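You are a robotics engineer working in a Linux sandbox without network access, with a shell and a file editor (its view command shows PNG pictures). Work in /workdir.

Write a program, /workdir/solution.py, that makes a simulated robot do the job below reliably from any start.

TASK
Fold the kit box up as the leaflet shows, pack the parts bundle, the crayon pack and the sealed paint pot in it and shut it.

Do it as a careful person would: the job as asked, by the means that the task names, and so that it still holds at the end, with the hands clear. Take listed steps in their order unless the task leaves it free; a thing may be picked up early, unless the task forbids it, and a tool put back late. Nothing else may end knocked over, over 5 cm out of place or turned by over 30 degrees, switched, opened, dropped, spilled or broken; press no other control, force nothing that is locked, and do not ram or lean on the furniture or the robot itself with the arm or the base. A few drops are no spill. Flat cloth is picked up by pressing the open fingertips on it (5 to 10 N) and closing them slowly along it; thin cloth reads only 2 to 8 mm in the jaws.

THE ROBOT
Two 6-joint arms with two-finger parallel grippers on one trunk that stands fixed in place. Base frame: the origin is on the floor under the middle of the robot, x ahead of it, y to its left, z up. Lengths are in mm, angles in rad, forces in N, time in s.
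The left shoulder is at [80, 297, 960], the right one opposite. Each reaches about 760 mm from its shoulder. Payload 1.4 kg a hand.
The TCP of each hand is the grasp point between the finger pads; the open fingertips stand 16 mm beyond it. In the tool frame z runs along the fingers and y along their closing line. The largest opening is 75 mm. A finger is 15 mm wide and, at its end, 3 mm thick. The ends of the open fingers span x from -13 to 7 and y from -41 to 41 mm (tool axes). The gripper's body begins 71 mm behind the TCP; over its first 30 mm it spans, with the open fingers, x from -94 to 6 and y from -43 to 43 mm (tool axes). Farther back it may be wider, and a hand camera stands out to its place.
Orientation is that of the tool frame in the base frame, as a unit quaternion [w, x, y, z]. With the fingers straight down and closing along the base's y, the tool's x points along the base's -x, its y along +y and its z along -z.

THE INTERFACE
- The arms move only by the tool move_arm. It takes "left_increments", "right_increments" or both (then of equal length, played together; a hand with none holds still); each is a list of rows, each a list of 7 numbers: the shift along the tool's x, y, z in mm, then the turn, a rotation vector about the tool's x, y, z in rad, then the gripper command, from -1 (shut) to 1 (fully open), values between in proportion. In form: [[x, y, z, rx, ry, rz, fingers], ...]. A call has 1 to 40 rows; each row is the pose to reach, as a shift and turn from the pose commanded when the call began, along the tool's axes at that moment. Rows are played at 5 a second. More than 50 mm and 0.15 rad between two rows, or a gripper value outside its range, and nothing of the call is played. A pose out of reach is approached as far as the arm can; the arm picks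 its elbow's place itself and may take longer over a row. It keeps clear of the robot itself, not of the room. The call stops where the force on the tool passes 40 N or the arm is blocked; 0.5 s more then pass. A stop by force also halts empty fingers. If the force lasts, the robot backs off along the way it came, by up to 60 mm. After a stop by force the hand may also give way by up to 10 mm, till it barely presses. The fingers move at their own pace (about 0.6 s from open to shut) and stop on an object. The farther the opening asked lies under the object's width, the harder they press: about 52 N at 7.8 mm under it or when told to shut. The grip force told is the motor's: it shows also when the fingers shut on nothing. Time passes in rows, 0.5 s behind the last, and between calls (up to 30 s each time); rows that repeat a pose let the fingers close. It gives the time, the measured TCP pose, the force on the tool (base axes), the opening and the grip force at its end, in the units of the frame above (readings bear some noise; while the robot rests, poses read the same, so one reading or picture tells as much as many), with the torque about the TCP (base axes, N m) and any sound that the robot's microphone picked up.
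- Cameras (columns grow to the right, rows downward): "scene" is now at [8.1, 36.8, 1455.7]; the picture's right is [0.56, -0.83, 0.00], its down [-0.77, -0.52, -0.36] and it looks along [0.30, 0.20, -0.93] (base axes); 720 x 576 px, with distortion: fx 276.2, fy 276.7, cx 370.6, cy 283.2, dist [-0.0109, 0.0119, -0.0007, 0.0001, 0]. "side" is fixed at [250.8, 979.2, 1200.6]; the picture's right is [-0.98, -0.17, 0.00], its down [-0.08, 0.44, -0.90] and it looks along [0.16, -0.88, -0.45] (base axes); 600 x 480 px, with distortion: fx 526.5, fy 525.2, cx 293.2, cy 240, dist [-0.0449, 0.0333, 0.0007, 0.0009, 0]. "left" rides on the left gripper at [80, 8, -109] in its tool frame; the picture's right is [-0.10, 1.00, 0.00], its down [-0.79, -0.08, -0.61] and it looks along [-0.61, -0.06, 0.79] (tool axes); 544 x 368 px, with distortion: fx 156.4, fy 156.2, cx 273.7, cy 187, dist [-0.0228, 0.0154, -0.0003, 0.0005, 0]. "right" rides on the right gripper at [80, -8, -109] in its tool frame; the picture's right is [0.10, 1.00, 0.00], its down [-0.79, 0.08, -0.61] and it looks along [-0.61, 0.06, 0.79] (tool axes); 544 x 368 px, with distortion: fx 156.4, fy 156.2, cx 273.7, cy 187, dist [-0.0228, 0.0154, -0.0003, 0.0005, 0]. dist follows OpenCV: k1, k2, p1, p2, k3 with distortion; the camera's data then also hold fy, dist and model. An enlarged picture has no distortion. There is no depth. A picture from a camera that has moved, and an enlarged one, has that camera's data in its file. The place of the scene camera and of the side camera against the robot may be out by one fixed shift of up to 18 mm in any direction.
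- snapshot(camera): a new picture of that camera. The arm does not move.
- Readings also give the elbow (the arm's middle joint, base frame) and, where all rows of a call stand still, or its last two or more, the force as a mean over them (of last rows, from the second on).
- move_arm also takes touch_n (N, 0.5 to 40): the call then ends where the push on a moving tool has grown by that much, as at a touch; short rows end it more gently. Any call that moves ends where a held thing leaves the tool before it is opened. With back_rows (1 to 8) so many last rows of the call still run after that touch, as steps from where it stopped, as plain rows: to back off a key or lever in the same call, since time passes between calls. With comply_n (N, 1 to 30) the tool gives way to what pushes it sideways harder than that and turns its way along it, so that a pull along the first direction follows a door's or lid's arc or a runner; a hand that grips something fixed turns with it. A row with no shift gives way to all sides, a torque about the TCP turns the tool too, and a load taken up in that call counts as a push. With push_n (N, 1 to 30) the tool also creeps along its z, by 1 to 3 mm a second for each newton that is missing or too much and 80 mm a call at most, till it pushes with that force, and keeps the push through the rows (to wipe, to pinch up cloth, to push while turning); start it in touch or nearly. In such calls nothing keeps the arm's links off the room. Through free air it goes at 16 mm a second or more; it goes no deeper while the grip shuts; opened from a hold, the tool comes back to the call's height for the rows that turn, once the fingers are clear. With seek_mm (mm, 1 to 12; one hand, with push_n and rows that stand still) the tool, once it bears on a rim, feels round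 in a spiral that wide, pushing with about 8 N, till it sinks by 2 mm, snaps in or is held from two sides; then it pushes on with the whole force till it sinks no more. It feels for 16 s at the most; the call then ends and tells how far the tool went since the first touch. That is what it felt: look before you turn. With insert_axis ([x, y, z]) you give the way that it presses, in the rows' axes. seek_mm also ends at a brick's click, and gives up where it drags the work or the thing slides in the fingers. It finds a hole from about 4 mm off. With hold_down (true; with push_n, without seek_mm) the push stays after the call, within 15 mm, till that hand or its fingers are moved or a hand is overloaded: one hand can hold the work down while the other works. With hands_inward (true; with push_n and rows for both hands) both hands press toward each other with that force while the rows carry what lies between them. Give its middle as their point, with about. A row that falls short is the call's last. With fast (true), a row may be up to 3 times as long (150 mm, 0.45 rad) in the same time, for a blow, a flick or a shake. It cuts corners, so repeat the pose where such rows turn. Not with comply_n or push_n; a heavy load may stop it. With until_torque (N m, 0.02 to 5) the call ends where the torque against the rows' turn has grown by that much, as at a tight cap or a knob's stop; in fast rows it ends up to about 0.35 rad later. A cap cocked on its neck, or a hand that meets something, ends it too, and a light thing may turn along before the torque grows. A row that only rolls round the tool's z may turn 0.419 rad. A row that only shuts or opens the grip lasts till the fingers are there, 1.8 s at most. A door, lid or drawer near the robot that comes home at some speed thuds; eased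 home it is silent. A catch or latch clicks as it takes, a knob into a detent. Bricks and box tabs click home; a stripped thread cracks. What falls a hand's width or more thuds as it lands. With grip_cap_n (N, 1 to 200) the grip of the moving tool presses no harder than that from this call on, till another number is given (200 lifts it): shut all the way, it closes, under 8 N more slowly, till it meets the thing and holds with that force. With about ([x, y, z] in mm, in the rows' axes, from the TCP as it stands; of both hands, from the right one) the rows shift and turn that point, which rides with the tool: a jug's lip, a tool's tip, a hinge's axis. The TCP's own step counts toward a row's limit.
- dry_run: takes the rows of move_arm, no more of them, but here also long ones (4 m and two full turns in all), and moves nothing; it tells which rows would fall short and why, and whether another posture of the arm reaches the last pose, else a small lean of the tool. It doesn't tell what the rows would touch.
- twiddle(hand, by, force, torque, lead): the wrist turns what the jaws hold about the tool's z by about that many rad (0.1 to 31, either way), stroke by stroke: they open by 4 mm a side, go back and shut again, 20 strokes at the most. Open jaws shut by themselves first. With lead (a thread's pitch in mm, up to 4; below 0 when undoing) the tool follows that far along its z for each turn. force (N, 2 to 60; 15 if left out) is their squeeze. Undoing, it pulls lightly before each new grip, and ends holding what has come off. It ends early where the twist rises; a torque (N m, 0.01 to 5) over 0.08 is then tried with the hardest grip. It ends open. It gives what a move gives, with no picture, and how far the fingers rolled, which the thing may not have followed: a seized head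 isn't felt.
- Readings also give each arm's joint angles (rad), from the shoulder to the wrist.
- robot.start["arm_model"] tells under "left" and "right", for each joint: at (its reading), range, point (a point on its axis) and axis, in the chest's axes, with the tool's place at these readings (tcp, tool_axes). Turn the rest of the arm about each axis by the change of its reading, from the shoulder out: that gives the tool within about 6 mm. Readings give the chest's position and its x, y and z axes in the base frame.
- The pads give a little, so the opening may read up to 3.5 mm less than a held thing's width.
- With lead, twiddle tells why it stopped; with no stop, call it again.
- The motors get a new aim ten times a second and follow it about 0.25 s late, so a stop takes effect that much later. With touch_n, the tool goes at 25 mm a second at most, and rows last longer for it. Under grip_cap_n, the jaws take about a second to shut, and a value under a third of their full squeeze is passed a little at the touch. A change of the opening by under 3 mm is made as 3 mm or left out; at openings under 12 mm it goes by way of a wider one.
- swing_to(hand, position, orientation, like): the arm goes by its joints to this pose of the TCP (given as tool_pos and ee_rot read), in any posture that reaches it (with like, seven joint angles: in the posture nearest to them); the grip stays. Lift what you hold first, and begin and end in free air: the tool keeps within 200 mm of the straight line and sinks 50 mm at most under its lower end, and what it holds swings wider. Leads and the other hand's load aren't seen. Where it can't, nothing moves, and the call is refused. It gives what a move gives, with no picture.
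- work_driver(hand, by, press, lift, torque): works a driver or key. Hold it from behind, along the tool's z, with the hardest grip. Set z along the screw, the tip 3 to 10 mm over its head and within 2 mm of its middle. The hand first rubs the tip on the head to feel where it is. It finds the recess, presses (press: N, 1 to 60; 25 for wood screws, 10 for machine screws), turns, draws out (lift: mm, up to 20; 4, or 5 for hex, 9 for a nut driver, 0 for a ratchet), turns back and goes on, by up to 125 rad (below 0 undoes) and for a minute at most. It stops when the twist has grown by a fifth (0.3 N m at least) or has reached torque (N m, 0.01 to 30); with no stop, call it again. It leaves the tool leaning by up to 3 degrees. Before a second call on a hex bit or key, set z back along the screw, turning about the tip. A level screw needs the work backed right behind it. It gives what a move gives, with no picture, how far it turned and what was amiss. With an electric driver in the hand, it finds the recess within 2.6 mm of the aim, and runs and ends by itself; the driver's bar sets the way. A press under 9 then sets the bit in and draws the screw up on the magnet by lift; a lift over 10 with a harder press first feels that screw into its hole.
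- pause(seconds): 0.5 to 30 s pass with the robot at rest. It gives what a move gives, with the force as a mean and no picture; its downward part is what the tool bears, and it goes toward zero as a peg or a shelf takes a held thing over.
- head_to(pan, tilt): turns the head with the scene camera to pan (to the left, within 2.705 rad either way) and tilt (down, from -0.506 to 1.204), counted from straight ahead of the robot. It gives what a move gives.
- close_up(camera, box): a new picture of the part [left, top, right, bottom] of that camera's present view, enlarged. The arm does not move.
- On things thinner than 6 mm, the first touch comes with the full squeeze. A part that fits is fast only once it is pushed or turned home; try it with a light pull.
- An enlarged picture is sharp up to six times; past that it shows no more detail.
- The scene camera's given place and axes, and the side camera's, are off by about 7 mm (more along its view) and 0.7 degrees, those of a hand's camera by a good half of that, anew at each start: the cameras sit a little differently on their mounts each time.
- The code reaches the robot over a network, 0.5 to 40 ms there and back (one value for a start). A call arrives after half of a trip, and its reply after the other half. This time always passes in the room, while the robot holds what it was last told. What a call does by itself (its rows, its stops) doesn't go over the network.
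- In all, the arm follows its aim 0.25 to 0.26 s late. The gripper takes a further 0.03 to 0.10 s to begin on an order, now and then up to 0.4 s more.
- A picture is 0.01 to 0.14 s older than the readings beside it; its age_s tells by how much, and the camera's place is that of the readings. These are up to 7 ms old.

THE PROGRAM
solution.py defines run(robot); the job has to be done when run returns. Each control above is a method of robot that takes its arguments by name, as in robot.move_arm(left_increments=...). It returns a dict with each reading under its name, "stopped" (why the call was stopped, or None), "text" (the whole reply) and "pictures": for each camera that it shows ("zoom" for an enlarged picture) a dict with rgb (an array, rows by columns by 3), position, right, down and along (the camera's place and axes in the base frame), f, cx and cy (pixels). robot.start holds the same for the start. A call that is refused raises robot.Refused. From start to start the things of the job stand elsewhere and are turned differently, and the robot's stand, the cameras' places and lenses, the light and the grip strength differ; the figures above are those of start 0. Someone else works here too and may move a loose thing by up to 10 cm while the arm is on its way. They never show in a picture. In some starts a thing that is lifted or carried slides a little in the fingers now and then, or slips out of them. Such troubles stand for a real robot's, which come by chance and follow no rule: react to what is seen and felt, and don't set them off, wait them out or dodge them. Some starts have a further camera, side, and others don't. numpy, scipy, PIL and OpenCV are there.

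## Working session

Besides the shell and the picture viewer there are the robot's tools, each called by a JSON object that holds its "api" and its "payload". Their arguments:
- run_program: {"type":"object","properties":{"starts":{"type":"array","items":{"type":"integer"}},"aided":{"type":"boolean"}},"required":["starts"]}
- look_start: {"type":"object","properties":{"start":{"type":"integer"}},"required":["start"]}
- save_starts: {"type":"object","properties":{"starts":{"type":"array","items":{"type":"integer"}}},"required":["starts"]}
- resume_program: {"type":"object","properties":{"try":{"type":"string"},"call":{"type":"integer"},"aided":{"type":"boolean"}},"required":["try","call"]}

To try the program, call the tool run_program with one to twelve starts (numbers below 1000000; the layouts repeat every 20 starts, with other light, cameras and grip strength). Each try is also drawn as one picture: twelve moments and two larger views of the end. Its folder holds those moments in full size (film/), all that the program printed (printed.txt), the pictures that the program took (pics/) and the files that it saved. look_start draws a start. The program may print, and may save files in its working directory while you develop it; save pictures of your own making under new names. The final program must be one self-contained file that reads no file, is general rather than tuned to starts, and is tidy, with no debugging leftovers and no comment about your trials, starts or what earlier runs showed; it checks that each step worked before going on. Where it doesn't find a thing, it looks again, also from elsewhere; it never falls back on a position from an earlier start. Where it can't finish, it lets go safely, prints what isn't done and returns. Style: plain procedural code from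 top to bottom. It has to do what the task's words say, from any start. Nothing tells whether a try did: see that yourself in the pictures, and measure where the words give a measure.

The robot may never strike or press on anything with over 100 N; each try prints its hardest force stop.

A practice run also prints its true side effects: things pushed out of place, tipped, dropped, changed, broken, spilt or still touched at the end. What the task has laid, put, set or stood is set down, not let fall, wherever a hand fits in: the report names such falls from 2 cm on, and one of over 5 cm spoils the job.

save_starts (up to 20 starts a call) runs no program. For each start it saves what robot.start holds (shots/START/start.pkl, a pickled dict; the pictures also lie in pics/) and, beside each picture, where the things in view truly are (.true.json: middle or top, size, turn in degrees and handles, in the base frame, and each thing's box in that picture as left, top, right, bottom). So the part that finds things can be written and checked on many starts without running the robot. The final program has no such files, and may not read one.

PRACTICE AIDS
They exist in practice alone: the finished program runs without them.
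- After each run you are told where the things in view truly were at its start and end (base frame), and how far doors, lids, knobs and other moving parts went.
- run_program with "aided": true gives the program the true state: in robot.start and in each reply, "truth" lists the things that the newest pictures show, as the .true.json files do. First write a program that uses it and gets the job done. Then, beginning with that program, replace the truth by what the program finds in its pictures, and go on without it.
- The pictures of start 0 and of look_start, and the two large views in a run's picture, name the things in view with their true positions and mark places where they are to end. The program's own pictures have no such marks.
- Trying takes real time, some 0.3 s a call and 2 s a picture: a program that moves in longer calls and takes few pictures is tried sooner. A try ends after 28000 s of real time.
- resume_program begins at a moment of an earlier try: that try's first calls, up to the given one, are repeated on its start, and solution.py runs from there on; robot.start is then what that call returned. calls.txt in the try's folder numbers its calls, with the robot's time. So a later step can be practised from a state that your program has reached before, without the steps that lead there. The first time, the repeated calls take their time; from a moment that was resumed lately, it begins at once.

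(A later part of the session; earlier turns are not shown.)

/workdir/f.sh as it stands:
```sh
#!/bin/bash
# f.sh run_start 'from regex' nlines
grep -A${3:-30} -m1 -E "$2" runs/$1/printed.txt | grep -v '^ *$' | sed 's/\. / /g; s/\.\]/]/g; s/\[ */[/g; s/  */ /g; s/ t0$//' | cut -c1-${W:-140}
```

{"api": "run_program", "payload": {"starts": [114,115,116,117], "aided": true}}

```text
start 114: the program ran to its end; ended at 671 s after 365 calls; force stops 1, the hardest at 40 N; side effects: none; picture: runs/164_start114/film.png
truly, at the start (base frame, mm): kit box middle [377.0, 249.0, 741.0], turned 68.0 degrees; parts bundle middle [528.0, -32.0, 755.0], turned 107.0 degrees; kit box inside top [375.0, 250.0, 743.0], turned 68.0 degrees; crayon pack middle [605.0, -8.0, 755.0], turned 107.0 degrees; sealed paint pot middle [681.0, 15.0, 759.0], turned 107.0 degrees; kit box back wall middle [284.0, 286.0, 741.0], turned to -0.0 degrees (shut 90.0, open 0.0); kit box right side middle [419.0, 354.0, 741.0], turned to 0.0 degrees (shut 90.0, open 0.0); kit box right back ear middle [326.0, 390.0, 741.0], turned to 0.0 degrees (shut 90.0, open 0.0); kit box front wall middle [470.0, 212.0, 741.0], turned to -0.0 degrees (shut 90.0, open 0.0); kit box left side middle [335.0, 145.0, 741.0], turned to 0.0 degrees (shut 90.0, open 0.0); kit box right front ear middle [512.0, 317.0, 741.0], turned to 0.0 degrees (shut 90.0, open 0.0); kit box wall top middle [490.0, 204.0, 741.0], turned to 0.0 degrees (shut 90.0, open 0.0); kit box left back ear middle [243.0, 182.0, 741.0], turned to 0.0 degrees (shut 90.0, open 0.0); kit box lid middle [195.0, 322.0, 741.0], turned to 0.0 degrees (shut 90.0, open 0.0); kit box inner wall middle [510.0, 196.0, 741.0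], turned to 0.0 degrees (shut 90.0, open 0.0); kit box right lid wing middle [231.0, 419.0, 741.0], turned to 0.0 degrees (shut 90.0, open 0.0)
truly, at the end (base frame, mm): kit box middle [378.0, 214.0, 741.0], turned 35.0 degrees; parts bundle middle [528.0, -32.0, 755.0], turned 107.0 degrees; kit box inside top [377.0, 216.0, 743.0], turned 35.0 degrees; crayon pack middle [605.0, -8.0, 755.0], turned 107.0 degrees; sealed paint pot middle [681.0, 15.0, 759.0], turned 107.0 degrees; kit box lid flap middle [215.0, 450.0, 742.0], turned to 1.1 degrees (shut 90.0, open 0.0); kit box lid middle [267.0, 375.0, 741.0], turned to 0.0 degrees (shut 90.0, open 0.0); kit box left lid wing middle [180.0, 318.0, 742.0], turned to 0.3 degrees (shut 90.0, open 0.0); kit box right lid wing middle [350.0, 436.0, 742.0], turned to 1.2 degrees (shut 90.0, open 0.0); kit box left back ear middle [240.0, 240.0, 759.0], turned to -7.2 degrees (shut 90.0, open 0.0); kit box back wall middle [321.0, 297.0, 741.0], turned to -0.0 degrees (shut 90.0, open 0.0); kit box right back ear middle [404.0, 353.0, 759.0], turned to -15.1 degrees (shut 90.0, open 0.0)
truly, parts that move: kit box back wall turns from 90 (shut) to 0 (open) degrees: -0 at the start, -0.8 to 14.8 on the way, -0 at the end; kit box right side turns from 90 (shut) to 0 (open) degrees: 0 at the start, 0 to 150.8 on the way, 86.9 at the end; kit box right back ear turns from 90 (shut) to 0 (open) degrees: 0 at the start, -39.3 to 0.1 on the way, -15.1 at the end; kit box front wall turns from 90 (shut) to 0 (open) degrees: -0 at the start, -1.4 to 91.8 on the way, 36.1 at the end; kit box left side turns from 90 (shut) to 0 (open) degrees: 0 at the start, 0 to 144.9 on the way, 84.1 at the end; kit box right front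 ear turns from 90 (shut) to 0 (open) degrees: 0 at the start, -38.8 to 152.8 on the way, 88.7 at the end; kit box wall top turns from 90 (shut) to 0 (open) degrees: 0 at the start, -0.1 to 101.4 on the way, 59.2 at the end; kit box left back ear turns from 90 (shut) to 0 (open) degrees: 0 at the start, -20.6 to 0.4 on the way, -7.2 at the end
folding the box, packing the goods, shutting the box (the wall's top does not fold over the ears).

start 115: the program ran to its end; ended at 668 s after 365 calls; force stops 0; side effects: none; picture: runs/164_start115/film.png
truly, at the start (base frame, mm): kit box middle [390.0, 110.0, 741.0], turned 18.0 degrees; parts bundle middle [620.0, 1.0, 755.0], turned 50.0 degrees; kit box inside top [390.0, 112.0, 743.0], turned 18.0 degrees; crayon pack middle [681.0, -51.0, 755.0], turned 50.0 degrees; sealed paint pot middle [742.0, -103.0, 759.0], turned 50.0 degrees; kit box back wall middle [359.0, 205.0, 741.0], turned to -0.0 degrees (shut 90.0, open 0.0); kit box lid middle [329.0, 295.0, 741.0], turned to 0.0 degrees (shut 90.0, open 0.0); kit box right back ear middle [466.0, 240.0, 741.0], turned to 0.0 degrees (shut 90.0, open 0.0); kit box right lid wing middle [426.0, 330.0, 741.0], turned to 0.0 degrees (shut 90.0, open 0.0); kit box left back ear middle [252.0, 169.0, 741.0], turned to 0.0 degrees (shut 90.0, open 0.0); kit box left lid wing middle [230.0, 265.0, 741.0], turned to 0.0 degrees (shut 90.0, open 0.0); kit box right side middle [497.0, 146.0, 741.0], turned to 0.0 degrees (shut 90.0, open 0.0); kit box lid flap middle [300.0, 381.0, 741.0], turned to 0.0 degrees (shut 90.0, open 0.0); kit box left side middle [284.0, 74.0, 741.0], turned to 0.0 degrees (shut 90.0, open 0.0); kit box left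 front ear middle [316.0, -21.0, 741.0], turned to 0.0 degrees (shut 90.0, open 0.0); kit box front wall middle [422.0, 15.0, 741.0], turned to -0.0 degrees (shut 90.0, open 0.0)
truly, at the end (base frame, mm): kit box middle [381.0, 198.0, 741.0], turned 28.0 degrees; parts bundle middle [620.0, 2.0, 755.0], turned 50.0 degrees; kit box inside top [380.0, 200.0, 743.0], turned 28.0 degrees; crayon pack middle [681.0, -51.0, 755.0], turned 50.0 degrees; sealed paint pot middle [742.0, -102.0, 759.0], turned 50.0 degrees; kit box lid flap middle [246.0, 450.0, 742.0], turned to 1.1 degrees (shut 90.0, open 0.0); kit box left lid wing middle [196.0, 324.0, 742.0], turned to 0.1 degrees (shut 90.0, open 0.0); kit box lid middle [289.0, 370.0, 742.0], turned to -0.0 degrees (shut 90.0, open 0.0); kit box right lid wing middle [379.0, 422.0, 742.0], turned to 1.2 degrees (shut 90.0, open 0.0); kit box left back ear middle [247.0, 239.0, 759.0], turned to -10.7 degrees (shut 90.0, open 0.0); kit box back wall middle [334.0, 287.0, 742.0], turned to 0.0 degrees (shut 90.0, open 0.0)
truly, parts that move: kit box back wall turns from 90 (shut) to 0 (open) degrees: -0 at the start, -0.4 to 14.7 on the way, 0 at the end; kit box lid turns from 90 (shut) to 0 (open) degrees: 0 at the start, -0.2 to 13.3 on the way, -0 at the end; kit box right back ear turns from 90 (shut) to 0 (open) degrees: 0 at the start, -43.5 to 0.2 on the way, -15.1 at the end; kit box right lid wing turns from 90 (shut) to 0 (open) degrees: 0 at the start, 0 to 1.6 on the way, 1.2 at the end; kit box left back ear turns from 90 (shut) to 0 (open) degrees: 0 at the start, -27.1 to 0.6 on the way, -10.7 at the end; kit box left lid wing turns from 90 (shut) to 0 (open) degrees: 0 at the start, 0 to 0.1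 on the way, 0.1 at the end; kit box right side turns from 90 (shut) to 0 (open) degrees: 0 at the start, 0 to 151.9 on the way, 87.4 at the end; kit box lid flap turns from 90 (shut) to 0 (open) degrees: 0 at the start, 0 to 1.1 on the way, 1.1 at the end
folding the box, packing the goods, shutting the box (the wall's top does not fold over the ears).

start 116: the program ran to its end; ended at 1073 s after 541 calls; force stops 0; side effects: none; picture: runs/164_start116/film.png
truly, at the start (base frame, mm): kit box middle [311.0, 93.0, 741.0], turned 24.0 degrees; parts bundle middle [660.0, -128.0, 755.0], turned -135.0 degrees; kit box inside top [310.0, 95.0, 743.0], turned 24.0 degrees; crayon pack middle [603.0, -72.0, 755.0], turned -135.0 degrees; sealed paint pot middle [547.0, -15.0, 759.0], turned -135.0 degrees; kit box left front ear middle [250.0, -45.0, 741.0], turned to 0.0 degrees (shut 90.0, open 0.0); kit box inner wall middle [370.0, -38.0, 741.0], turned to 0.0 degrees (shut 90.0, open 0.0); kit box wall top middle [361.0, -18.0, 741.0], turned to 0.0 degrees (shut 90.0, open 0.0); kit box front wall middle [352.0, 2.0, 741.0], turned to -0.0 degrees (shut 90.0, open 0.0); kit box back wall middle [270.0, 185.0, 741.0], turned to -0.0 degrees (shut 90.0, open 0.0); kit box right back ear middle [373.0, 230.0, 741.0], turned to 0.0 degrees (shut 90.0, open 0.0); kit box right side middle [414.0, 140.0, 741.0], turned to 0.0 degrees (shut 90.0, open 0.0); kit box left side middle [208.0, 47.0, 741.0], turned to 0.0 degrees (shut 90.0, open 0.0); kit box left back ear middle [168.0, 138.0, 741.0], turned to 0.0 degrees (shut 90.0, open 0.0); kit box lid middle [231.0, 272.0, 741.0], turned to 0.0 degrees (shut 90.0, open 0.0); kit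 box right front ear middle [455.0, 47.0, 741.0], turned to 0.0 degrees (shut 90.0, open 0.0)
truly, at the end (base frame, mm): kit box middle [437.0, 108.0, 741.0], turned 40.0 degrees; parts bundle middle [440.0, 148.0, 751.0], turned -139.0 degrees; kit box inside top [436.0, 110.0, 743.0], turned 40.0 degrees; crayon pack middle [483.0, 99.0, 751.0], turned -140.0 degrees; sealed paint pot middle [407.0, 76.0, 755.0], turned -126.0 degrees
truly, parts that move: kit box left front ear turns from 90 (shut) to 0 (open) degrees: 0 at the start, -27.8 to 141.7 on the way, 89.5 at the end; kit box inner wall turns from 90 (shut) to 0 (open) degrees: 0 at the start, 0 to 111.4 on the way, 91.3 at the end; kit box wall top turns from 90 (shut) to 0 (open) degrees: 0 at the start, 0 to 98.8 on the way, 87.6 at the end; kit box front wall turns from 90 (shut) to 0 (open) degrees: -0 at the start, -0 to 91.3 on the way, 89.2 at the end; kit box back wall turns from 90 (shut) to 0 (open) degrees: -0 at the start, -0.5 to 91.1 on the way, 52.1 at the end; kit box right back ear turns from 90 (shut) to 0 (open) degrees: 0 at the start, -43.2 to 166.8 on the way, 89.1 at the end; kit box right side turns from 90 (shut) to 0 (open) degrees: 0 at the start, 0 to 151.9 on the way, 90.2 at the end; kit box left side turns from 90 (shut) to 0 (open) degrees: 0 at the start, 0 to 147.7 on the way, 91.2 at the end
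 RS=90 LFE=90 RFE=90 FW=89 WT=88 IW=91 LBE=90 RBE=89 BW=52 LID=48 LW=89 RW=88 FL=49 box 437,108 40

start 117: the program ran to its end; ended at 933 s after 477 calls; force stops 0; side effects: none; picture: runs/164_start117/film.png
truly, at the start (base frame, mm): kit box middle [368.0, 93.0, 741.0], turned 31.0 degrees; parts bundle middle [690.0, -169.0, 755.0], turned -121.0 degrees; kit box inside top [367.0, 95.0, 743.0], turned 31.0 degrees; crayon pack middle [621.0, -128.0, 755.0], turned -121.0 degrees; sealed paint pot middle [553.0, -86.0, 759.0], turned -121.0 degrees; kit box back wall middle [316.0, 179.0, 741.0], turned to -0.0 degrees (shut 90.0, open 0.0); kit box left back ear middle [221.0, 121.0, 741.0], turned to 0.0 degrees (shut 90.0, open 0.0); kit box left side middle [271.0, 35.0, 741.0], turned to 0.0 degrees (shut 90.0, open 0.0); kit box left front ear middle [324.0, -51.0, 741.0], turned to 0.0 degrees (shut 90.0, open 0.0); kit box lid middle [267.0, 261.0, 741.0], turned to 0.0 degrees (shut 90.0, open 0.0); kit box right back ear middle [413.0, 236.0, 741.0], turned to 0.0 degrees (shut 90.0, open 0.0); kit box right side middle [465.0, 151.0, 741.0], turned to 0.0 degrees (shut 90.0, open 0.0); kit box front wall middle [420.0, 7.0, 741.0], turned to -0.0 degrees (shut 90.0, open 0.0); kit box left lid wing middle [177.0, 210.0, 741.0], turned to 0.0 degrees (shut 90.0, open 0.0); kit box wall top middle [431.0, -11.0, 741.0], turned to 0.0 degrees (shut 90.0, open 0.0); kit box inner wall middle [442.0, -30.0, 741.0], turned to 0.0 degrees (shut 90.0, open 0.0)
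truly, at the end (base frame, mm): kit box middle [453.0, 74.0, 741.0], turned 42.0 degrees; parts bundle middle [454.0, 113.0, 751.0], turned -138.0 degrees; kit box inside top [452.0, 76.0, 743.0], turned 42.0 degrees; crayon pack middle [495.0, 65.0, 751.0], turned -137.0 degrees; sealed paint pot middle [424.0, 42.0, 755.0], turned -101.0 degrees; t-shirt leaflet middle [326.0, 935.0, 873.0], turned -45.0 degrees
truly, parts that move: kit box back wall turns from 90 (shut) to 0 (open) degrees: -0 at the start, -1.9 to 91.7 on the way, 86.6 at the end; kit box left back ear turns from 90 (shut) to 0 (open) degrees: 0 at the start, -23.8 to 163.1 on the way, 92.1 at the end; kit box left side turns from 90 (shut) to 0 (open) degrees: 0 at the start, 0 to 146.1 on the way, 89.7 at the end; kit box left front ear turns from 90 (shut) to 0 (open) degrees: 0 at the start, -23.4 to 142.2 on the way, 89.4 at the end; kit box lid turns from 90 (shut) to 0 (open) degrees: 0 at the start, -0.4 to 95.9 on the way, 95.9 at the end; kit box right back ear turns from 90 (shut) to 0 (open) degrees: 0 at the start, -43.1 to 170.1 on the way, 92.1 at the end; kit box right side turns from 90 (shut) to 0 (open) degrees: 0 at the start, 0 to 151.8 on the way, 90.2 at the end; kit box front wall turns from 90 (shut) to 0 (open) degrees: -0 at the start, -0 to 91.7 on the way, 89.2 at the end
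0 RS=90 LFE=89 RFE=90 FW=89 WT=88 IW=91 LBE=92 RBE=92 BW=87 LID=96 LW=93 RW=94 FL=83 box 453,74 42
```

```bash
cd /workdir; cat > sum.sh <<'E'
#!/bin/bash
# sum.sh [run] : short digest
r=${1:-$(ls runs | tail -1 | cut -c1-3)}
for d in runs/${r}*; do echo "== $d"; grep -E 'FAIL|Not done|Error|END|KEEP (fail|front|up|wings|flap|packing|shutting)|SOUND|  ! [^s]|force on the tool|blocked|could not' $d/printed.txt | grep -v '^ *$' | awk '/^KEEP fail/{print "   ",$0; next} /^KEEP (front|up|wings|flap|packing)/{sub(/LS=.*RFE=[-0-9]+ /,""); } {print}' | sed 's/\. / /g; s/\.\]/]/g; s/\[ */[/g; s/  */ /g; s/^KEEP //' | cut -c1-${W:-135}; done
E
chmod +x sum.sh; ./sum.sh
```

```text
== runs/164_start114
 ! stopped in row 5 (right hand): the force on the tool passed its limit at 40 []
FAIL fold_front () the front wall's tabs did not click
 KEEP fail call 200 t 402.3 LS=84 RS=87 LFE=86 RFE=87 FW=46 WT=63 LBE=-7 RBE=-16 box 362,260 39
FAIL fold_front () the wall's top does not fold over the ears
 KEEP fail call 254 t 486.7 LS=90 RS=90 LFE=90 RFE=91 FW=68 WT=99 IW=9 LBE=-7 RBE=-16 box 419,187 40
FAIL fold_front () the wall's top does not fold over the ears
 KEEP fail call 304 t 568.2 LS=90 RS=90 LFE=88 RFE=89 FW=65 WT=101 IW=8 LBE=-7 RBE=-15 box 405,194 38
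FAIL fold_front () the wall's top does not fold over the ears
 KEEP fail call 354 t 650.2 LS=90 RS=90 LFE=92 RFE=93 FW=65 WT=99 IW=11 LBE=-7 RBE=-15 box 398,200 36
Not done: folding the box, packing the goods, shutting the box (the wall's top does not fold over the ears).
== runs/164_start115
FAIL fold_front () the front wall's tabs did not click
 KEEP fail call 200 t 401.1 LS=83 RS=87 LFE=80 RFE=83 FW=49 WT=68 IW=30 LBE=-11 RBE=-16 box 354,231 38
FAIL fold_front () the wall's top does not fold over the ears
 KEEP fail call 254 t 484.9 LS=91 RS=91 LFE=88 RFE=94 FW=64 WT=81 IW=38 LBE=-11 RBE=-15 box 383,202 32
FAIL fold_front () the wall's top does not fold over the ears
 KEEP fail call 304 t 566.2 LS=91 RS=90 LFE=90 RFE=93 FW=47 WT=85 IW=38 LBE=-11 RBE=-15 box 394,187 31
FAIL fold_front () the wall's top does not fold over the ears
 KEEP fail call 354 t 647.6 LS=91 RS=90 LFE=88 RFE=93 FW=51 WT=84 IW=36 LBE=-11 RBE=-15 box 393,187 29
Not done: folding the box, packing the goods, shutting the box (the wall's top does not fold over the ears).
== runs/164_start116
FAIL fold_side left the box is not to be seen
 KEEP fail call 102 t 200.2 LS=85 RS=83 LFE=-10 RFE=-15 LBE=-10 RBE=-13 box 398,154 50
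FAIL fold_side left the box is not to be seen
 KEEP fail call 119 t 239.5 LS=86 RS=81 LFE=-12 RFE=-14 LBE=-12 RBE=-14 box 398,153 51
FAIL fold_side left the box is not to be seen
 KEEP fail call 136 t 278.6 LS=86 RS=81 LFE=-13 RFE=-14 LBE=-13 RBE=-14 box 396,154 52
FAIL fold_side left the box is not to be seen
 KEEP fail call 148 t 301.1 LS=86 RS=81 LFE=-13 RFE=-14 LBE=-13 RBE=-14 box 396,154 52
FAIL fold_side left the box is not to be seen
 KEEP fail call 165 t 339.6 LS=86 RS=81 LFE=-13 RFE=-14 LBE=-13 RBE=-14 box 394,153 53
 SOUND ['heard: click, click']
front call 266 t 547.2 FW=89 WT=90 IW=89 LBE=-13 RBE=-13 box 393,174 52
up call 320 t 661.0 FW=89 WT=90 IW=89 LBE=94 RBE=97 BW=39 box 428,76 39
wings call 366 t 768.9 FW=89 WT=90 IW=91 LBE=94 RBE=97 BW=91 LID=24 LW=89 RW=88 FL=-4 box 439,74 39
flap call 383 t 795.3 FW=89 WT=90 IW=91 LBE=94 RBE=97 BW=25 LID=26 LW=89 RW=88 FL=61 box 439,74 39
 ! None ['an: row 4 (row 4: the arm would meet the other arm; short by 29.0 mm and 0.017 rad)']
FAIL pack () out of reach
 KEEP fail call 395 t 810.3 LS=91 RS=90 LFE=90 RFE=90 FW=89 WT=88 IW=91 LBE=94 RBE=97 BW=24 LID=26 LW=89 RW=88 FL=61 box 447,105 40
packing call 491 t 975.4 FW=89 WT=88 IW=91 LBE=94 RBE=96 BW=23 LID=24 LW=89 RW=88 FL=61 box 447,107 40
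shutting call 539 t 1063.7 LS=91 RS=90 LFE=90 RFE=90 FW=89 WT=88 IW=91 LBE=90 RBE=89 BW=52 LID=48 LW=89 RW=88 FL=49 box 437,108 40
== runs/164_start117
FAIL fold_side right the right side did not come off the table
 KEEP fail call 51 t 99.1 RS=6 box 366,92 31
 SOUND ['heard: click, click']
front call 224 t 428.7 FW=89 WT=89 IW=90 LBE=-9 RBE=-14 box 416,209 38
up call 264 t 523.6 FW=89 WT=89 IW=90 LBE=95 RBE=99 BW=41 box 423,88 26
wings call 314 t 636.9 FW=89 WT=88 IW=92 LBE=95 RBE=98 BW=47 LID=26 LW=94 RW=94 FL=-6 box 451,80 42
flap call 331 t 664.4 FW=89 WT=88 IW=92 LBE=95 RBE=98 BW=24 LID=26 LW=93 RW=94 FL=61 box 452,81 42
packing call 442 t 855.4 FW=89 WT=88 IW=91 LBE=95 RBE=98 BW=24 LID=26 LW=93 RW=94 FL=61 box 452,81 42
shutting call 475 t 923.9 LS=90 RS=90 LFE=89 RFE=90 FW=89 WT=88 IW=91 LBE=92 RBE=92 BW=87 LID=96 LW=93 RW=94 FL=83 box 453,74 42
```

```bash
cd /workdir; for s in 114 115; do echo == $s; awk '/KEEP raised/{f=1} f{print} /KEEP (front|fail)/{if(f)exit}' runs/164_start$s/printed.txt | grep -v "^ *$" | sed 's/\. / /g; s/\.\]/]/g; s/\[ */[/g; s/  */ /g; s/ t0$//' | cut -c1-135 | head -32; done
```

```text
== 114
KEEP raised call 156 t 293.9 LS=75 RS=92 LFE=88 RFE=89 FW=78 WT=7 IW=6 LBE=-7 RBE=-16 box 412,198 47
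off l [91.2 76.7 63.7] lean [-1 22] F [-0 0 -3] w40.0 RS=87 FW=47 WT=1 IW=1 box 413,198,742 47
 look162 l [31] [-2 0] -1.5 err [-11 9] 
pinch l [-94.9 54 11.4] lean [-8 17] F [-1 3 1] w2.1 LS=81 box 411,191,742 46
upright l [-93.3 53.1 10.8] lean [1 17] F [-2 8 12] w2.0 LS=90 box 411,191,741 46
wall up [14.4 -83.4 61.8] r [19.1 -103 57.3] lean [-40 -18] F [8 -6 -2] w32.8 LS=92 LFE=90 FW=91 WT=6 IW=4 box 411,192,745 47 t2
roll 7 [16 -72.9 62.3] 22 r [20.5 -92.4 58.1] lean [-41 -17] F [6 -7 -2] w32.5 LFE=102 RFE=102 WT=12 IW=8 box 411,193,746 47 t3
roll 7.0 [18.5 -71.3 57.1] 32 r [22.6 -91 53.5] lean [-41 -16] F [2 -6 3] w32.5 LFE=110 RFE=109 box 411,194,742 48
roll 8.5 [18.5 -69 53.3] 43 r [22.7 -88.9 49.6] lean [-41 -16] F [2 -7 8] w32.8 LS=90 WT=17 IW=10 box 411,194,741 48
roll 10.0 [17.4 -60.1 47 ] 70 r [21.6 -79.9 43.1] lean [-40 -16] F [2 -6 8] w32.8 WT=44
roll 10.0 [16.3 -58.6 34.5] 101 r [20.5 -78.5 30.5] lean [-40 -16] F [-0 -3 11] w33.1 WT=79
held [16.7 -58.7 33.6] r [21 -78.5 29.3] lean [-40 -17] F [0 -4 12] w33.1 WT=82
off l [-91.8 73.3 64.8] lean [1 16] F [-2 1 -4] w40.0 
KEEP rolled call 174 t 331.0 LS=90 RS=90 LFE=109 RFE=110 FW=92 WT=86 IW=9 LBE=-7 RBE=-16 box 411,194 48
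tab round g0 w20.5 [18.3 -71.2 31.8] Fz11 [91.6, 91.1, 7.5] v-37.0 drop-26.69
tab round g0 w19.2 [18.7 -69.6 30.2] Fz13 [91.0, 92.6, 8.0] v-37.5 drop-25.70
tab round g1 w19.4 [18.7 -67.3 29.2] Fz15 [90.7, 93.1, 9.2] v-37.9 drop-24.79
tab round g0 w22.2 [18.8 -67.5 27.8] Fz14 [90.5, 93.8, 9.9] v-38.2 drop-23.98
tab w16 g3 w16.8 [22.2 -70.2 32.3] Fz9 [90.7, 94.4, 7.9] v-37.9 drop-24.64
tab w12 g0 w11.8 [23.8 -73.7 33.4] Fz10 [90.3, 92.6, 4.8] v-37.6 drop-28.28
tab w8 g0 w7.5 [24.1 -74.1 33.4] Fz11 [87.4, 94.2, 4.9] v-39.3 drop-29.17
tab w0 g43 w0.0 [24.4 -73.5 33.2] Fz10 [82.4, 96.2, 5.0] v-42.4 drop-31.11
tab in g43 w0.0 [23 -71.4 32 ] Fz13 [81.9, 97.2, 5.7] v-42.8 drop-30.23
tab out g43 w0.0 [24.9 -81.3 37 ] Fz4 [71.6, 95.4, 5.2] v-49.7 drop-38.31
tab in g43 w0.0 [-7 -81.1 -4.7] Fz9 [20.7, 98.1, 6.3] v-91.6 drop-46.61
tab regrip g0 w13.0 [15.6 -79 21.8] Fz-2 [44.0, 57.0, 1.5] v-98.9 drop-66.41
tab out g43 w0.0 [15.6 -78.2 21.8] Fz-3 [44.0, 57.0, 1.5] v-98.9 drop-66.41
tab in g43 w0.0 [-10.8 -74.6 -3.7] Fz10 [48.7, 65.9, 1.9] v-86.6 drop-64.68
tab out g43 w0.0 [-5.5 -79.5 -1.3] Fz2 [45.4, 57.0, 1.5] v-97.2 drop-66.78
tab in g43 w0.0 [-9.4 -76.4 -4.5] Fz11 [47.3, 64.2, 1.9] v-89.4 drop-65.13
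tab regrip g0 w13.0 [16.1 -80.3 22.4] Fz-2 [45.4, 57.0, 1.5] v-97.2 drop-66.78
tab out g43 w0.0 [15.3 -79.5 20.6] Fz-1 [45.4, 57.0, 1.5] v-97.2 drop-66.78
== 115
KEEP raised call 152 t 288.7 LS=76 RS=92 LFE=86 RFE=89 FW=80 WT=5 IW=5 LBE=-11 RBE=-16 box 389,184 39
off l [91.8 76.4 64.1] lean [-1 22] F [1 -3 -3] w40.1 RS=87 RFE=84 FW=47 WT=1 IW=1 box 391,184,741 40
 look158 l [47] [-2 0] -1.6 err [-1 -4] 
pinch l [-94.9 54.9 10 ] lean [-8 17] F [-1 3 2] w1.9 LS=82 box 389,179,742 39
upright l [-93.4 53 9.9] lean [1 17] F [-4 7 13] w1.9 LS=90 box 390,178,742 39
wall up [14.1 -82.8 60.2] r [19.1 -102 55.1] lean [-34 -20] F [6 -3 -2] w32.6 LFE=90 RFE=90 FW=91 WT=5 box 390,180,743 40 t1
roll 7 [15.9 -74.7 61.1] 19 r [20.7 -94 56.3] lean [-34 -19] F [10 -7 -2] w32.4 RFE=92 WT=10 IW=6 box 389,183,744 41 t1
roll 7.0 [17.9 -72.6 56.4] 30 r [22.5 -92.1 52.1] lean [-35 -18] F [-5 -7 4] w32.6 RS=86 LFE=102 RFE=101 box 389,184,742 42
roll 8.5 [17.6 -70.1 55.1] 38 r [22.2 -89.6 50.7] lean [-35 -18] F [-2 -8 7] w32.6 LFE=107 RFE=107 WT=14 IW=8 box 389,184,741 42
roll 10.0 [17.8 -70 54 ] 40 r [22.3 -89.5 49.7] lean [-35 -18] F [-2 -8 10] w32.6 LFE=109 RFE=109 WT=17 box 389,185,741 42
roll 11.5 [16.7 -61.8 47.7] 67 r [21.3 -81.3 43.2] lean [-35 -18] F [-0 -8 9] w32.6 WT=50 IW=10
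roll 11.5 [16.8 -61.4 38.5] 91 r [21.4 -81.1 34.1] lean [-34 -18] F [-1 -3 13] w33.1 WT=78
roll 11.5 [17.2 -63.6 37.4] 95 r [21.7 -83.5 32.9] lean [-35 -17] F [-3 -2 14] w33.4 
roll 13.0 [16.9 -62.7 35.7] 100 r [21.6 -82.5 31.2] lean [-35 -18] F [1 -2 16] w33.4 RS=90 WT=86
held [17.7 -61.4 37.5] r [22.5 -81 32.8] lean [-35 -19] F [-1 -4 13] w33.1 WT=88 IW=8
off l [-92.3 72.6 66.1] lean [1 17] F [-0 -2 -3] w40.1 
KEEP rolled call 173 t 328.3 LS=92 RS=92 LFE=109 RFE=110 FW=92 WT=91 IW=8 LBE=-11 RBE=-16 box 389,185 42
tab round g0 w20.4 [19.9 -71.4 35.9] Fz13 [91.0, 93.7, 6.9] v-37.5 drop-25.57
tab round g0 w19.0 [21 -70.3 35.7] Fz14 [90.1, 95.1, 7.7] v-38.3 drop-24.70
tab round g1 w18.7 [21.1 -68.5 33.8] Fz17 [90.1, 95.5, 9.9] v-38.7 drop-23.02
tab round g0 w22.3 [19.7 -69.2 29.7] Fz18 [90.7, 96.9, 15.4] v-40.0 drop-18.23
tab w16 g17 w19.2 [22.6 -69.3 32.5] Fz10 [90.7, 97.5, 19.8] v-41.4 drop-15.26
tab w12 g23 w15.4 [22.5 -73.5 31.8] Fz11 [90.7, 98.7, 27.5] v-44.5 drop-10.34
tab w8 g30 w10.8 [23.6 -75.2 33.3] Fz12 [90.5, 98.6, 53.6] v-57.4 drop-0.06
tab w0 g53 w10.1 [23.7 -76.5 33.5] Fz10 [90.5, 98.5, 53.7] v-57.4 drop-0.07
tab in g51 w9.8 [21.8 -72.7 32.8] Fz14 [90.7, 98.9, 53.0] v-57.2 drop-0.02
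 ! stopped in row 6 (right hand): the held thing left the tool; the commanded []
tab out g47 w0.0 [30.7 -82.8 39.9] Fz3 [53.1, 80.6, 31.9] v-63.0 drop-40.36
tab in g46 w0.0 [-0.3 -85.6 -0.7] Fz8 [31.3, 75.2, 30.5] v-84.0 drop-48.04
tab regrip g0 w13.0 [16.2 -79.2 23.1] Fz-1 [42.6, 57.6, 28.2] v-84.5 drop-58.02
tab out g46 w0.0 [16.2 -79.7 23.1] Fz-0 [42.6, 57.6, 28.2] v-84.5 drop-58.02
tab in g46 w0.0 [-3.8 -78.4 0.3] Fz9 [44.6, 71.4, 30.5] v-73.9 drop-49.43
```

```bash
cd /workdir; ./f.sh 164_start116 'KEEP packing' 45
```

```text
KEEP packing call 491 t 975.4 LS=91 RS=90 LFE=90 RFE=90 FW=89 WT=88 IW=91 LBE=94 RBE=96 BW=23 LID=24 LW=89 RW=88 FL=61 box 447,107 40
 look495 l [155] [7 -1] 0.5 err [9 10] LID=28/24 BW=18/23
 place [447 121 41] 0.27 -> [440 120 44] [28 102 27 84]
stop r [0.2 -84.6 22.8] lean [-28 -22] F [7 -2 -2] w0.0 
behind l [1.9 248.7 133.2] lean [-0 -8] F [-0 -1 2] w74.9 
pushed [0 28.2 61.3] l [3.6 19.2 69.7] lean [-1 28] F [0 -1 4] w74.9 BW=91 LID=60 box 450,101,741 40
KEEP ajar call 503 t 1009.2 LS=91 RS=90 LFE=90 RFE=90 FW=89 WT=88 IW=91 LBE=94 RBE=96 BW=91 LID=60 LW=89 RW=88 FL=62 box 450,101 40
guide [5 -5] [0 0 -1] l [1.7 23 66.5] lean [-0 29] F [2 1 8] w59.8 
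guide [4 -4] [0 1 -1] l [1.4 23.8 65.7] lean [-0 29] F [0 1 7] w59.8 
guide [5 -5] [0 1 -2] l [1.4 23.3 66.1] lean [-0 29] F [1 1 9] w59.8 
guide [-7 -4] [0 -1 -1] r [-0.2 -83.8 61.8] lean [-28 -9] F [14 -3 0] w0.0 box 450,100,741 40
guide [-3 -6] [0 -1 -1] r [-0.2 -75.9 55.5] lean [-28 -9] F [4 -4 0] w0.0 FL=76
guide [-7 -6] [0 -2 -2] r [-1.1 -60.6 52.6] lean [-28 -9] F [12 -7 2] w0.0 BW=89 LID=62 FL=103
guide [-6 -5] [0 -2 -3] r [-1.3 -61.6 52 ] lean [-28 -9] F [6 -6 2] w0.0 
guide [3 -17] [0 -4 -9] l [1.1 20.8 60.9] lean [0 26] F [-1 9 24] w63.0 LID=64 FL=100
guide [3 -12] [0 -7 -9] l [0.4 20.8 55.9] lean [1 25] F [1 9 28] w63.0 BW=91
guide [-1 -4] [0 -1 -4] l [2.9 28.7 63.7] lean [-1 27] F [3 -1 6] w59.8 RBE=95 BW=81 LID=74 box 451,100,741 40
guide [-1 -4] [0 -3 -7] l [2.8 28.7 63.5] lean [-1 27] F [2 1 8] w59.8 
guide [2 -3] [0 -2 -3] r [-2.1 -59.3 49.8] lean [-28 -8] F [4 -5 2] w0.0 RBE=92
guide [-2 -15] [0 -5 -9] l [1.6 25.3 58.4] lean [1 25] F [1 8 25] w62.3 LBE=91 RBE=90
guide [-2 -10] [0 -9 -9] l [0.5 25.4 54.2] lean [1 24] F [0 12 29] w62.3 FL=98
guide [-2 -4] [0 -2 -5] l [3.9 29.5 63.8] lean [-1 28] F [0 -0 5] w59.1 LID=76
guide [-2 -3] [0 -3 -7] l [2.5 29.1 62.4] lean [-1 27] F [-0 2 8] w59.1 LBE=89
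guide [8 -1] [0 -1 -3] r [-3 -61 48.2] lean [-28 -7] F [5 -6 3] w0.0 
guide [6 -2] [0 -0 -4] r [-2.8 -59.7 48.8] lean [-28 -7] F [1 -8 2] w0.0 
guide [-2 -13] [0 -5 -9] l [2.8 25.6 57.2] lean [0 24] F [-2 9 26] w62.6 box 450,100,741 40
guide [-2 -10] [0 -9 -9] l [1.6 25.6 53.6] lean [0 23] F [-0 11 29] w62.6 
guide [-2 -4] [0 -1 -4] l [3.6 29.6 63 ] lean [-1 27] F [4 -3 7] w59.5 
guide [-2 -4] [0 -3 -7] l [3 29.1 63 ] lean [-1 27] F [1 2 9] w59.8 
guide [2 -16] [0 -4 -9] l [1.7 21.9 53.7] lean [0 24] F [-0 4 27] w61.9 BW=91 LID=66 FL=62 box 451,100,741 40
guide [2 -14] [0 -8 -9] l [0.8 21.9 51.2] lean [-0 23] F [-2 7 34] w61.6 LBE=92 RBE=92 box 451,99,741 40
off l [4.1 116.3 115.5] lean [-0 23] F [4 -5 -2] w74.5 RBE=89 BW=58 LID=52 FL=49 box 437,109,741 40
 look539 l [76, 45, 41] [-8 8] 0.2 err [8 11] LID=91/48 BW=87/52
KEEP shutting call 539 t 1063.7 LS=91 RS=90 LFE=90 RFE=90 FW=89 WT=88 IW=91 LBE=90 RBE=89 BW=52 LID=48 LW=89 RW=88 FL=49 box 437,108 40
```

```bash
cd /workdir; for s in 159_start110 159_start111 159_start112 159_start113 164_start116 164_start117; do echo == $s; awk '/^wall up/{f=1} f{print} /KEEP rolled/{if(f)exit}' runs/$s/printed.txt | grep -vE "^ *$|^off|KEEP" | sed 's/\. / /g; s/\.\]/]/g; s/\[ */[/g; s/  */ /g; s/ t0$//; s/ r \[.*\] F/ F/; s/ box.*//; s/ w3[0-9.]*//' | cut -c1-100; done; grep -h "KEEP ears" runs/159*/printed.txt runs/164*/printed.txt | cut -c24-70
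```

```text
== 159_start110
wall up [12.2 -74.7 62.2] F [7 -3 -2] LFE=90 RFE=90 FW=91 WT=5 IW=3
roll 7 [15.1 -71.4 64 ] 24 F [0 -8 -2] LS=92 RFE=92 WT=12 IW=8
roll 7.0 [16 -67.5 57.1] 40 F [2 -6 5] LS=91 LFE=102 RFE=103 WT=17 IW=11
roll 7.0 [15.8 -61.8 52.8] 56 F [2 -4 6] WT=35
roll 7.0 [15.5 -57.4 45.7] 75 F [-1 -3 8] WT=54
roll 7.0 [16 -56.4 34.8] 99 F [3 -1 8] LFE=97 RFE=98 WT=84
held [15 -55.3 31.5] F [-3 -3 11] RS=89 WT=88
== 159_start111
wall up [15.2 -76.7 63 ] F [9 -5 -2] LFE=90 RFE=90 FW=91 WT=5 IW=3
roll 7 [17.5 -71.8 64.8] 23 F [5 -7 0] LS=92 WT=12 IW=8
roll 7.0 [19.9 -69.8 58.7] 33 F [-2 -7 5] LS=91 LFE=100 RFE=100
roll 8.5 [17.7 -60.5 52.6] 58 F [3 -7 7] LFE=102 RFE=103 WT=36 IW=11
roll 8.5 [17.4 -56 43.1] 81 F [0 -4 8] WT=65
roll 8.5 [17.6 -58.4 34.1] 102 F [-6 0 9] RS=89 LFE=97 RFE=99 WT=87
held [17 -55.8 32 ] F [2 -3 10] RS=91 WT=93
== 159_start112
wall up [13.8 -82.4 62 ] F [7 -4 -2] RFE=90 FW=91 WT=5 IW=3
roll 7 [15.9 -67 65.9] 30 F [-3 -6 -3] RS=86 LFE=99 RFE=98 WT=14 IW=10
roll 7.0 [14.8 -58.5 58.1] 52 F [-1 -6 5] LFE=104 RFE=103 WT=33 IW=12
roll 7.0 [14.1 -52.6 46.9] 75 F [1 -3 7] WT=57
roll 7.0 [13.6 -52.6 33.3] 101 F [-4 -2 7] RS=88 LFE=98 RFE=99 WT=84
held [13.1 -51 27.9] F [-3 -2 10] RS=90 RFE=96 WT=94 IW=14
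== 159_start113
wall up [13.2 -75.4 65.7] F [-0 -3 -3] RS=85 LFE=90 RFE=90 FW=91 WT=4
roll 7 [15.1 -68.3 67.9] 26 F [-8 -8 -0] LS=92 WT=11 IW=8
roll 7.0 [17 -60.5 61.1] 45 F [8 -6 4] LFE=100 RFE=101 WT=25 IW=11
roll 7.0 [16.7 -56.8 54.4] 59 F [-1 -4 7] WT=42
roll 7.0 [16.2 -52.6 42.9] 83 F [2 -3 7] WT=71
roll 7.0 [16.5 -53.3 37.1] 94 F [2 -0 9] RS=88 LFE=99 WT=84
roll 8.5 [15.9 -54.1 32.2] 104 F [-10 -1 10] RS=91 RFE=99 WT=94
held [16.4 -52.5 32.5] F [-3 -3 10] WT=96
== 164_start116
wall up [14.9 -73.9 67 ] F [7 -4 -1] LFE=89 FW=89 WT=4
roll 7 [16.3 -66.7 66.7] 30 F [6 -9 -2] LFE=93 RFE=94 FW=91 WT=14 IW=10
roll 7.0 [16.8 -57.9 59.8] 50 F [4 -6 4] LFE=101 RFE=101 WT=28 IW=12
roll 7.0 [15.9 -52.5 49.3] 71 F [1 -4 7] WT=55
roll 7.0 [15 -51.5 35.5] 96 F [1 -0 7] LFE=96 RFE=98 WT=86
held [15.1 -50.2 29.5] F [1 -3 11] RS=91 RFE=95 WT=98
== 164_start117
wall up [14.9 -81.4 61.2] F [4 -4 -2] LFE=90 RFE=90 FW=91 WT=6
roll 7 [17.5 -73.2 63.9] 20 F [2 -8 -3] WT=10 IW=6
roll 7.0 [19.1 -70.4 58.3] 32 F [-7 -7 5] RS=86 LFE=100 RFE=100 WT=13 IW=8
roll 8.5 [18.3 -67.3 57.1] 40 F [-3 -8 8] LFE=107 RFE=108 WT=16
roll 10.0 [17.2 -58.8 48.1] 69 F [-6 -7 8] WT=50 IW=11
roll 10.0 [17.3 -58.4 38.7] 91 F [-4 -3 11] LFE=105 RFE=106 WT=78
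roll 10.0 [17.9 -59.7 36.9] 95 F [-2 0 13] RS=89 WT=84
held [18.4 -57.7 37.2] F [-1 -4 12] WT=86 IW=9
8.8 LS=76 RS=78 LFE=82 RFE=86 LBE=-9 RBE=-20 bo
9.1 LS=77 RS=79 LFE=82 RFE=84 LBE=-6 RBE=-19 bo
1.5 LS=74 RS=79 LFE=91 RFE=83 LBE=-10 RBE=-21 b
6.1 LS=75 RS=80 LFE=88 RFE=82 LBE=-5 RBE=-16 bo
8.5 LS=75 RS=79 LFE=88 RFE=89 LBE=-7 RBE=-17 bo
3.6 LS=76 RS=79 LFE=85 RFE=83 LBE=-11 RBE=-19 b
2.1 LS=79 RS=77 LFE=82 RFE=89 LBE=-13 RBE=-14 b
0.9 LS=77 RS=80 LFE=83 RFE=84 LBE=-9 RBE=-19 bo
```

```bash
cd /workdir; ls runs/164_start116/film | tr '\n' ' '; grep -hE "^rolled l|KEEP (creased|wings)" runs/164_start11[67]/printed.txt runs/159_start11[12]/printed.txt | sed 's/\. / /g; s/\.\]/]/g; s/\[ */[/g; s/  */ /g; s/LS=.*RBE=[0-9]*//' | cut -c1-140; ./f.sh 164_start116 'KEEP creased' 16;  ./f.sh 164_start117 'KEEP packing' 24
```

```text
00_0s.png 01_56s.png 02_95s.png 03_151s.png 04_213s.png 05_313s.png 06_416s.png 07_579s.png 08_684s.png 09_832s.png 10_909s.png 11_1073s.png KEEP creased call 334 t 696.8  BW=91 LID=27 box 432,71 39
rolled l [64.1 137.2 153 ] lean [-11 13] F [1 -1 1] w2.1 LID=31 RW=150 FL=-6 box 435,72,741 38 t0
rolled l [-73.9 157.3 142 ] lean [13 17] F [-1 -3 1] w3.5 LID=21 LW=151 FL=-15 box 437,73,743 38 t1
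KEEP wings call 366 t 768.9  BW=91 LID=24 LW=89 RW=88 FL=-4 box 439,74 39
KEEP creased call 278 t 559.4  BW=48 LID=27 box 426,81 26
rolled l [67.5 140.4 150.4] lean [-12 13] F [0 -7 -1] w2.0 RW=159 FL=-17 box 451,81,742 42 t0
rolled l [-66.2 139.9 150.4] lean [11 14] F [1 -5 -0] w2.0 LID=25 LW=159 FL=-17 box 451,80,742 42 t0
KEEP wings call 314 t 636.9  BW=47 LID=26 LW=94 RW=94 FL=-6 box 451,80 42
KEEP creased call 317 t 617.0  BW=91 LID=28 box 447,146 42
rolled l [72.2 145.1 150.5] lean [-13 14] F [5 -7 0] w2.4 LID=24 RW=156 FL=-16 box 447,176,742 49 t1
rolled l [-67.7 147.1 147.6] lean [12 15] F [2 -6 0] w2.0 LW=158 FL=-17 box 442,175,742 51 t0
KEEP wings call 368 t 730.8  BW=46 LID=24 LW=93 RW=91 FL=-6 box 442,176 51
KEEP creased call 340 t 665.2  BW=48 LID=28 box 408,213 24
rolled l [65.3 138.6 149.2] lean [-11 12] F [2 -6 -0] w2.0 RW=160 FL=-16 box 453,157,742 52 t0
rolled l [-70.5 143 148.6] lean [12 13] F [-2 -2 0] w2.3 LID=25 LW=158 FL=-16
KEEP wings call 389 t 777.5  BW=48 LID=27 LW=93 RW=94 FL=-5 box 454,156 53
KEEP creased call 334 t 696.8 LS=91 RS=90 LFE=90 RFE=90 FW=89 WT=90 IW=89 LBE=95 RBE=97 BW=91 LID=27 box 432,71 39
 place [434 83 40] 0.24 -> [450 130 48] [27 20 23 76]
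 look339 r [39] [-4 3] 0.0 err [5 11] 
pinch r [-2.4 -78.9 26.5] lean [-16 0] F [-4 0 2] w8.8 IW=91 box 434,68,742 40
 look344 l [102] [3 -5] 0.7 err [8 9] RW=4/1 LID=32/27 BW=42/91
pinch l [115.6 142.6 149.9] lean [12 15] F [-0 1 3] w1.8 box 435,69,741 40
rolled l [64.1 137.2 153 ] lean [-11 13] F [1 -1 1] w2.1 LID=31 RW=150 FL=-6 box 435,72,741 38
off l [87.4 124.3 205.5] lean [-1 3] F [-4 4 -5] w22.0 LID=26 RW=88 FL=-1
 place [435 81 41] 0.28 -> [440 120 40] [35 17 27 82]
 look357 l [123] [4 1] -1.4 err [9 8] LW=1/0 LID=30/26 BW=38/91
pinch l [-113.6 154.7 142.5] lean [-12 21] F [-1 -1 2] w2.1 box 436,72,741 38
rolled l [-73.9 157.3 142 ] lean [13 17] F [-1 -3 1] w3.5 LID=21 LW=151 FL=-15 box 437,73,743 38 t1
off l [-87.1 143.2 200.8] lean [1 9] F [-0 1 -5] w22.0 LID=24 LW=89 FL=-4 box 439,74,743 39 t1
KEEP wings call 366 t 768.9 LS=91 RS=90 LFE=90 RFE=90 FW=89 WT=90 IW=91 LBE=94 RBE=97 BW=91 LID=24 LW=89 RW=88 FL=-4 box 439,74 39
 place [437 84 39] 0.21 -> [440 120 40] [29 19 27 82]
 look371 l [116] [5 2] 0.8 err [10 11] LID=27/24 BW=41/91 LW=92/89 RW=90/88
pinch l [41.8 174.9 179.1] lean [-30 19] F [-1 -0 3] w2.1 FL=-2 box 438,74,743 39 t1
KEEP packing call 442 t 855.4 LS=90 RS=90 LFE=90 RFE=90 FW=89 WT=88 IW=91 LBE=95 RBE=98 BW=24 LID=26 LW=93 RW=94 FL=61 box 452,81 42
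 look446 l [168] [1 -1] 0.0 err [-1 3] LID=27/26 BW=21/24
 place [449 82 44] 0.24 -> [440 80 44] [25 54 45 145]
stop r [0.7 -85 22.8] lean [-28 -22] F [8 -3 -2] w0.0 
behind l [0.3 244.3 139 ] lean [-0 -8] F [1 -0 2] w75.0 
pushed [0 28.2 61.3] l [1.6 20.5 69.2] lean [0 28] F [-2 3 5] w75.0 BW=91 LID=64 box 456,76,741 43
KEEP ajar call 454 t 889.7 LS=90 RS=90 LFE=89 RFE=90 FW=89 WT=88 IW=91 LBE=95 RBE=98 BW=91 LID=64 LW=93 RW=94 FL=62 box 456,76 43
guide [3 -3] [0 0 -0] l [-0.2 25 64 ] lean [0 28] F [1 1 5] w60.1 box 457,75,741 42
guide [3 -2] [0 1 0] l [-0.3 25.2 63.2] lean [0 29] F [1 0 4] w60.1 LID=66
guide [-5 -4] [0 -1 -1] r [2.1 -83.5 61.9] lean [-28 -9] F [10 -4 -1] w0.0 FL=64
guide [-3 -3] [0 -1 -1] r [1.6 -72.9 52.8] lean [-28 -9] F [8 -6 -0] w0.0 FL=87
guide [-1 -2] [0 -1 -1] r [0.3 -63.6 48.8] lean [-29 -9] F [10 -8 -1] w0.0 BW=88 LID=70 FL=100 box 455,75,741 42
guide [-4 6] [0 2 2] l [-1 28.1 37.5] lean [0 23] F [0 5 9] w63.0 LBE=93 RBE=92 LID=95 FL=84 box 454,76,741 42
guide [-5 6] [0 2 3] l [-0.7 28.2 37.4] lean [0 23] F [1 5 9] w63.0 
guide [-7 3] [0 -1 -1] l [-2.4 30.4 34.7] lean [1 22] F [-2 6 16] w63.2 box 454,75,741 42
guide [-3 2] [0 -1 -1] l [-1.5 26.6 35.7] lean [1 23] F [1 4 17] w63.2 BW=91 LID=92 FL=89
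off l [1.7 121.4 112.9] lean [-0 24] F [1 -3 -1] w75.0 BW=87 LID=96 FL=83 box 453,74,741 42
 look475 l [128, 39, 93] [-3 -6] 0.1 err [-0 3] LID=97/96 BW=82/87
KEEP shutting call 475 t 923.9 LS=90 RS=90 LFE=89 RFE=90 FW=89 WT=88 IW=91 LBE=92 RBE=92 BW=87 LID=96 LW=93 RW=94 FL=83 box 453,74 42
```

```bash
cd /workdir; grep -E "look(09[0-9]|1[0-9][0-9])" runs/164_start116/printed.txt | sed 's/\. / /g; s/\.\]/]/g; s/\[ */[/g; s/  */ /g' | cut -c1-100 | head -14; ./f.sh 164_start116 'KEEP flap' 8; cat v2.py
```

```text
 look102 l [10, 1, 1] [-3 -5] 2.2 err [2 4] LS=90/85
 look114 l [21, 1, 2] [-1 -4] 0.9 err [4 6] LS=86/85
 look119 l [13, 2, 6] [-3 -1] 2.2 err [2 6] LS=92/86
 look131 l [16, 4, 4] [-1 -4] 0.9 err [5 7] LS=86/86
 look136 l [13, 4, 8] [-4 4] 1.1 err [2 9] LS=91/86
 look148 l [12, 4, 7] [-2 -2] 0.5 err [4 8] LS=82/86
 look160 l [19, 3, 5] [-2 -4] 0.7 err [4 7] LS=86/86
 look165 l [8, 3, 3] [-4 0] 2.0 err [2 6] LS=91/86
 look177 l [17, 2, 3] [-2 -4] 0.6 err [3 6] LS=87/86
 look182 l [18, 3, 14] [-3 1] 1.9 err [3 5] LS=89/86
 look186 l [21] [-1 4] -0.6 err [2 9] 
 look193 l [44] [1 2] 0.2 err [6 10] 
KEEP flap call 383 t 795.3 LS=91 RS=90 LFE=90 RFE=90 FW=89 WT=90 IW=91 LBE=94 RBE=97 BW=25 LID=26 LW=89 RW=88 FL=61 box 439,74 39
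KEEP folding call 383 t 795.3 LS=91 RS=90 LFE=90 RFE=90 FW=89 WT=90 IW=91 LBE=94 RBE=97 BW=25 LID=26 LW=89 RW=88 FL=61 box 439,74 39
 place [439 87 40] 0.10 -> [440 120 40] [27 21 26 82]
off r [-24.4 -75.3 70 ] lean [-16 0] F [2 -0 -2] w33.6 BW=25 box 439,74,741 39
 look388 r [-8] [-1 1] -0.4 err [7 11] 
pinch r [-3.2 -77.3 28.1] lean [-28 -0] F [-6 1 0] w8.8 box 443,73,742 40
carried r [-4 -78.9 27.2] lean [-28 -0] F [-10 -1 2] w8.8 WT=89 box 447,105,741 40
 ! None ['an: row 4 (row 4: the arm would meet the other arm; short by 29.0 mm and 0.017 rad)']
FAIL pack () out of reach
"v2.py run/look ... : overlays"
from dev import *
ims=[]
for a in sys.argv[1:]:
    r,n=a.split('/'); L=pickle.load(open(glob.glob(f'runs/{r}*/look{int(n):03d}.pkl')[0],'rb'))
    b=max(L['fits'],key=lambda f:f[3]); im=cv2.resize(overlay(L['cam'],b,2),(500,338),interpolation=cv2.INTER_AREA)
    cv2.putText(im,f'{a} {b[3]}',(5,330),0,.5,(0,0,255),1); ims.append(im)
ims+=[0*ims[0]]*(len(ims)%2)
cv2.imwrite('pics/m.png',np.vstack([np.hstack(ims[i:i+2]) for i in range(0,len(ims),2)]))
```

```bash
cd /workdir; python3 v2.py 164_start116/102 164_start116/114 164_start116/186 164_start116/388
```

```text
(no output)
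```

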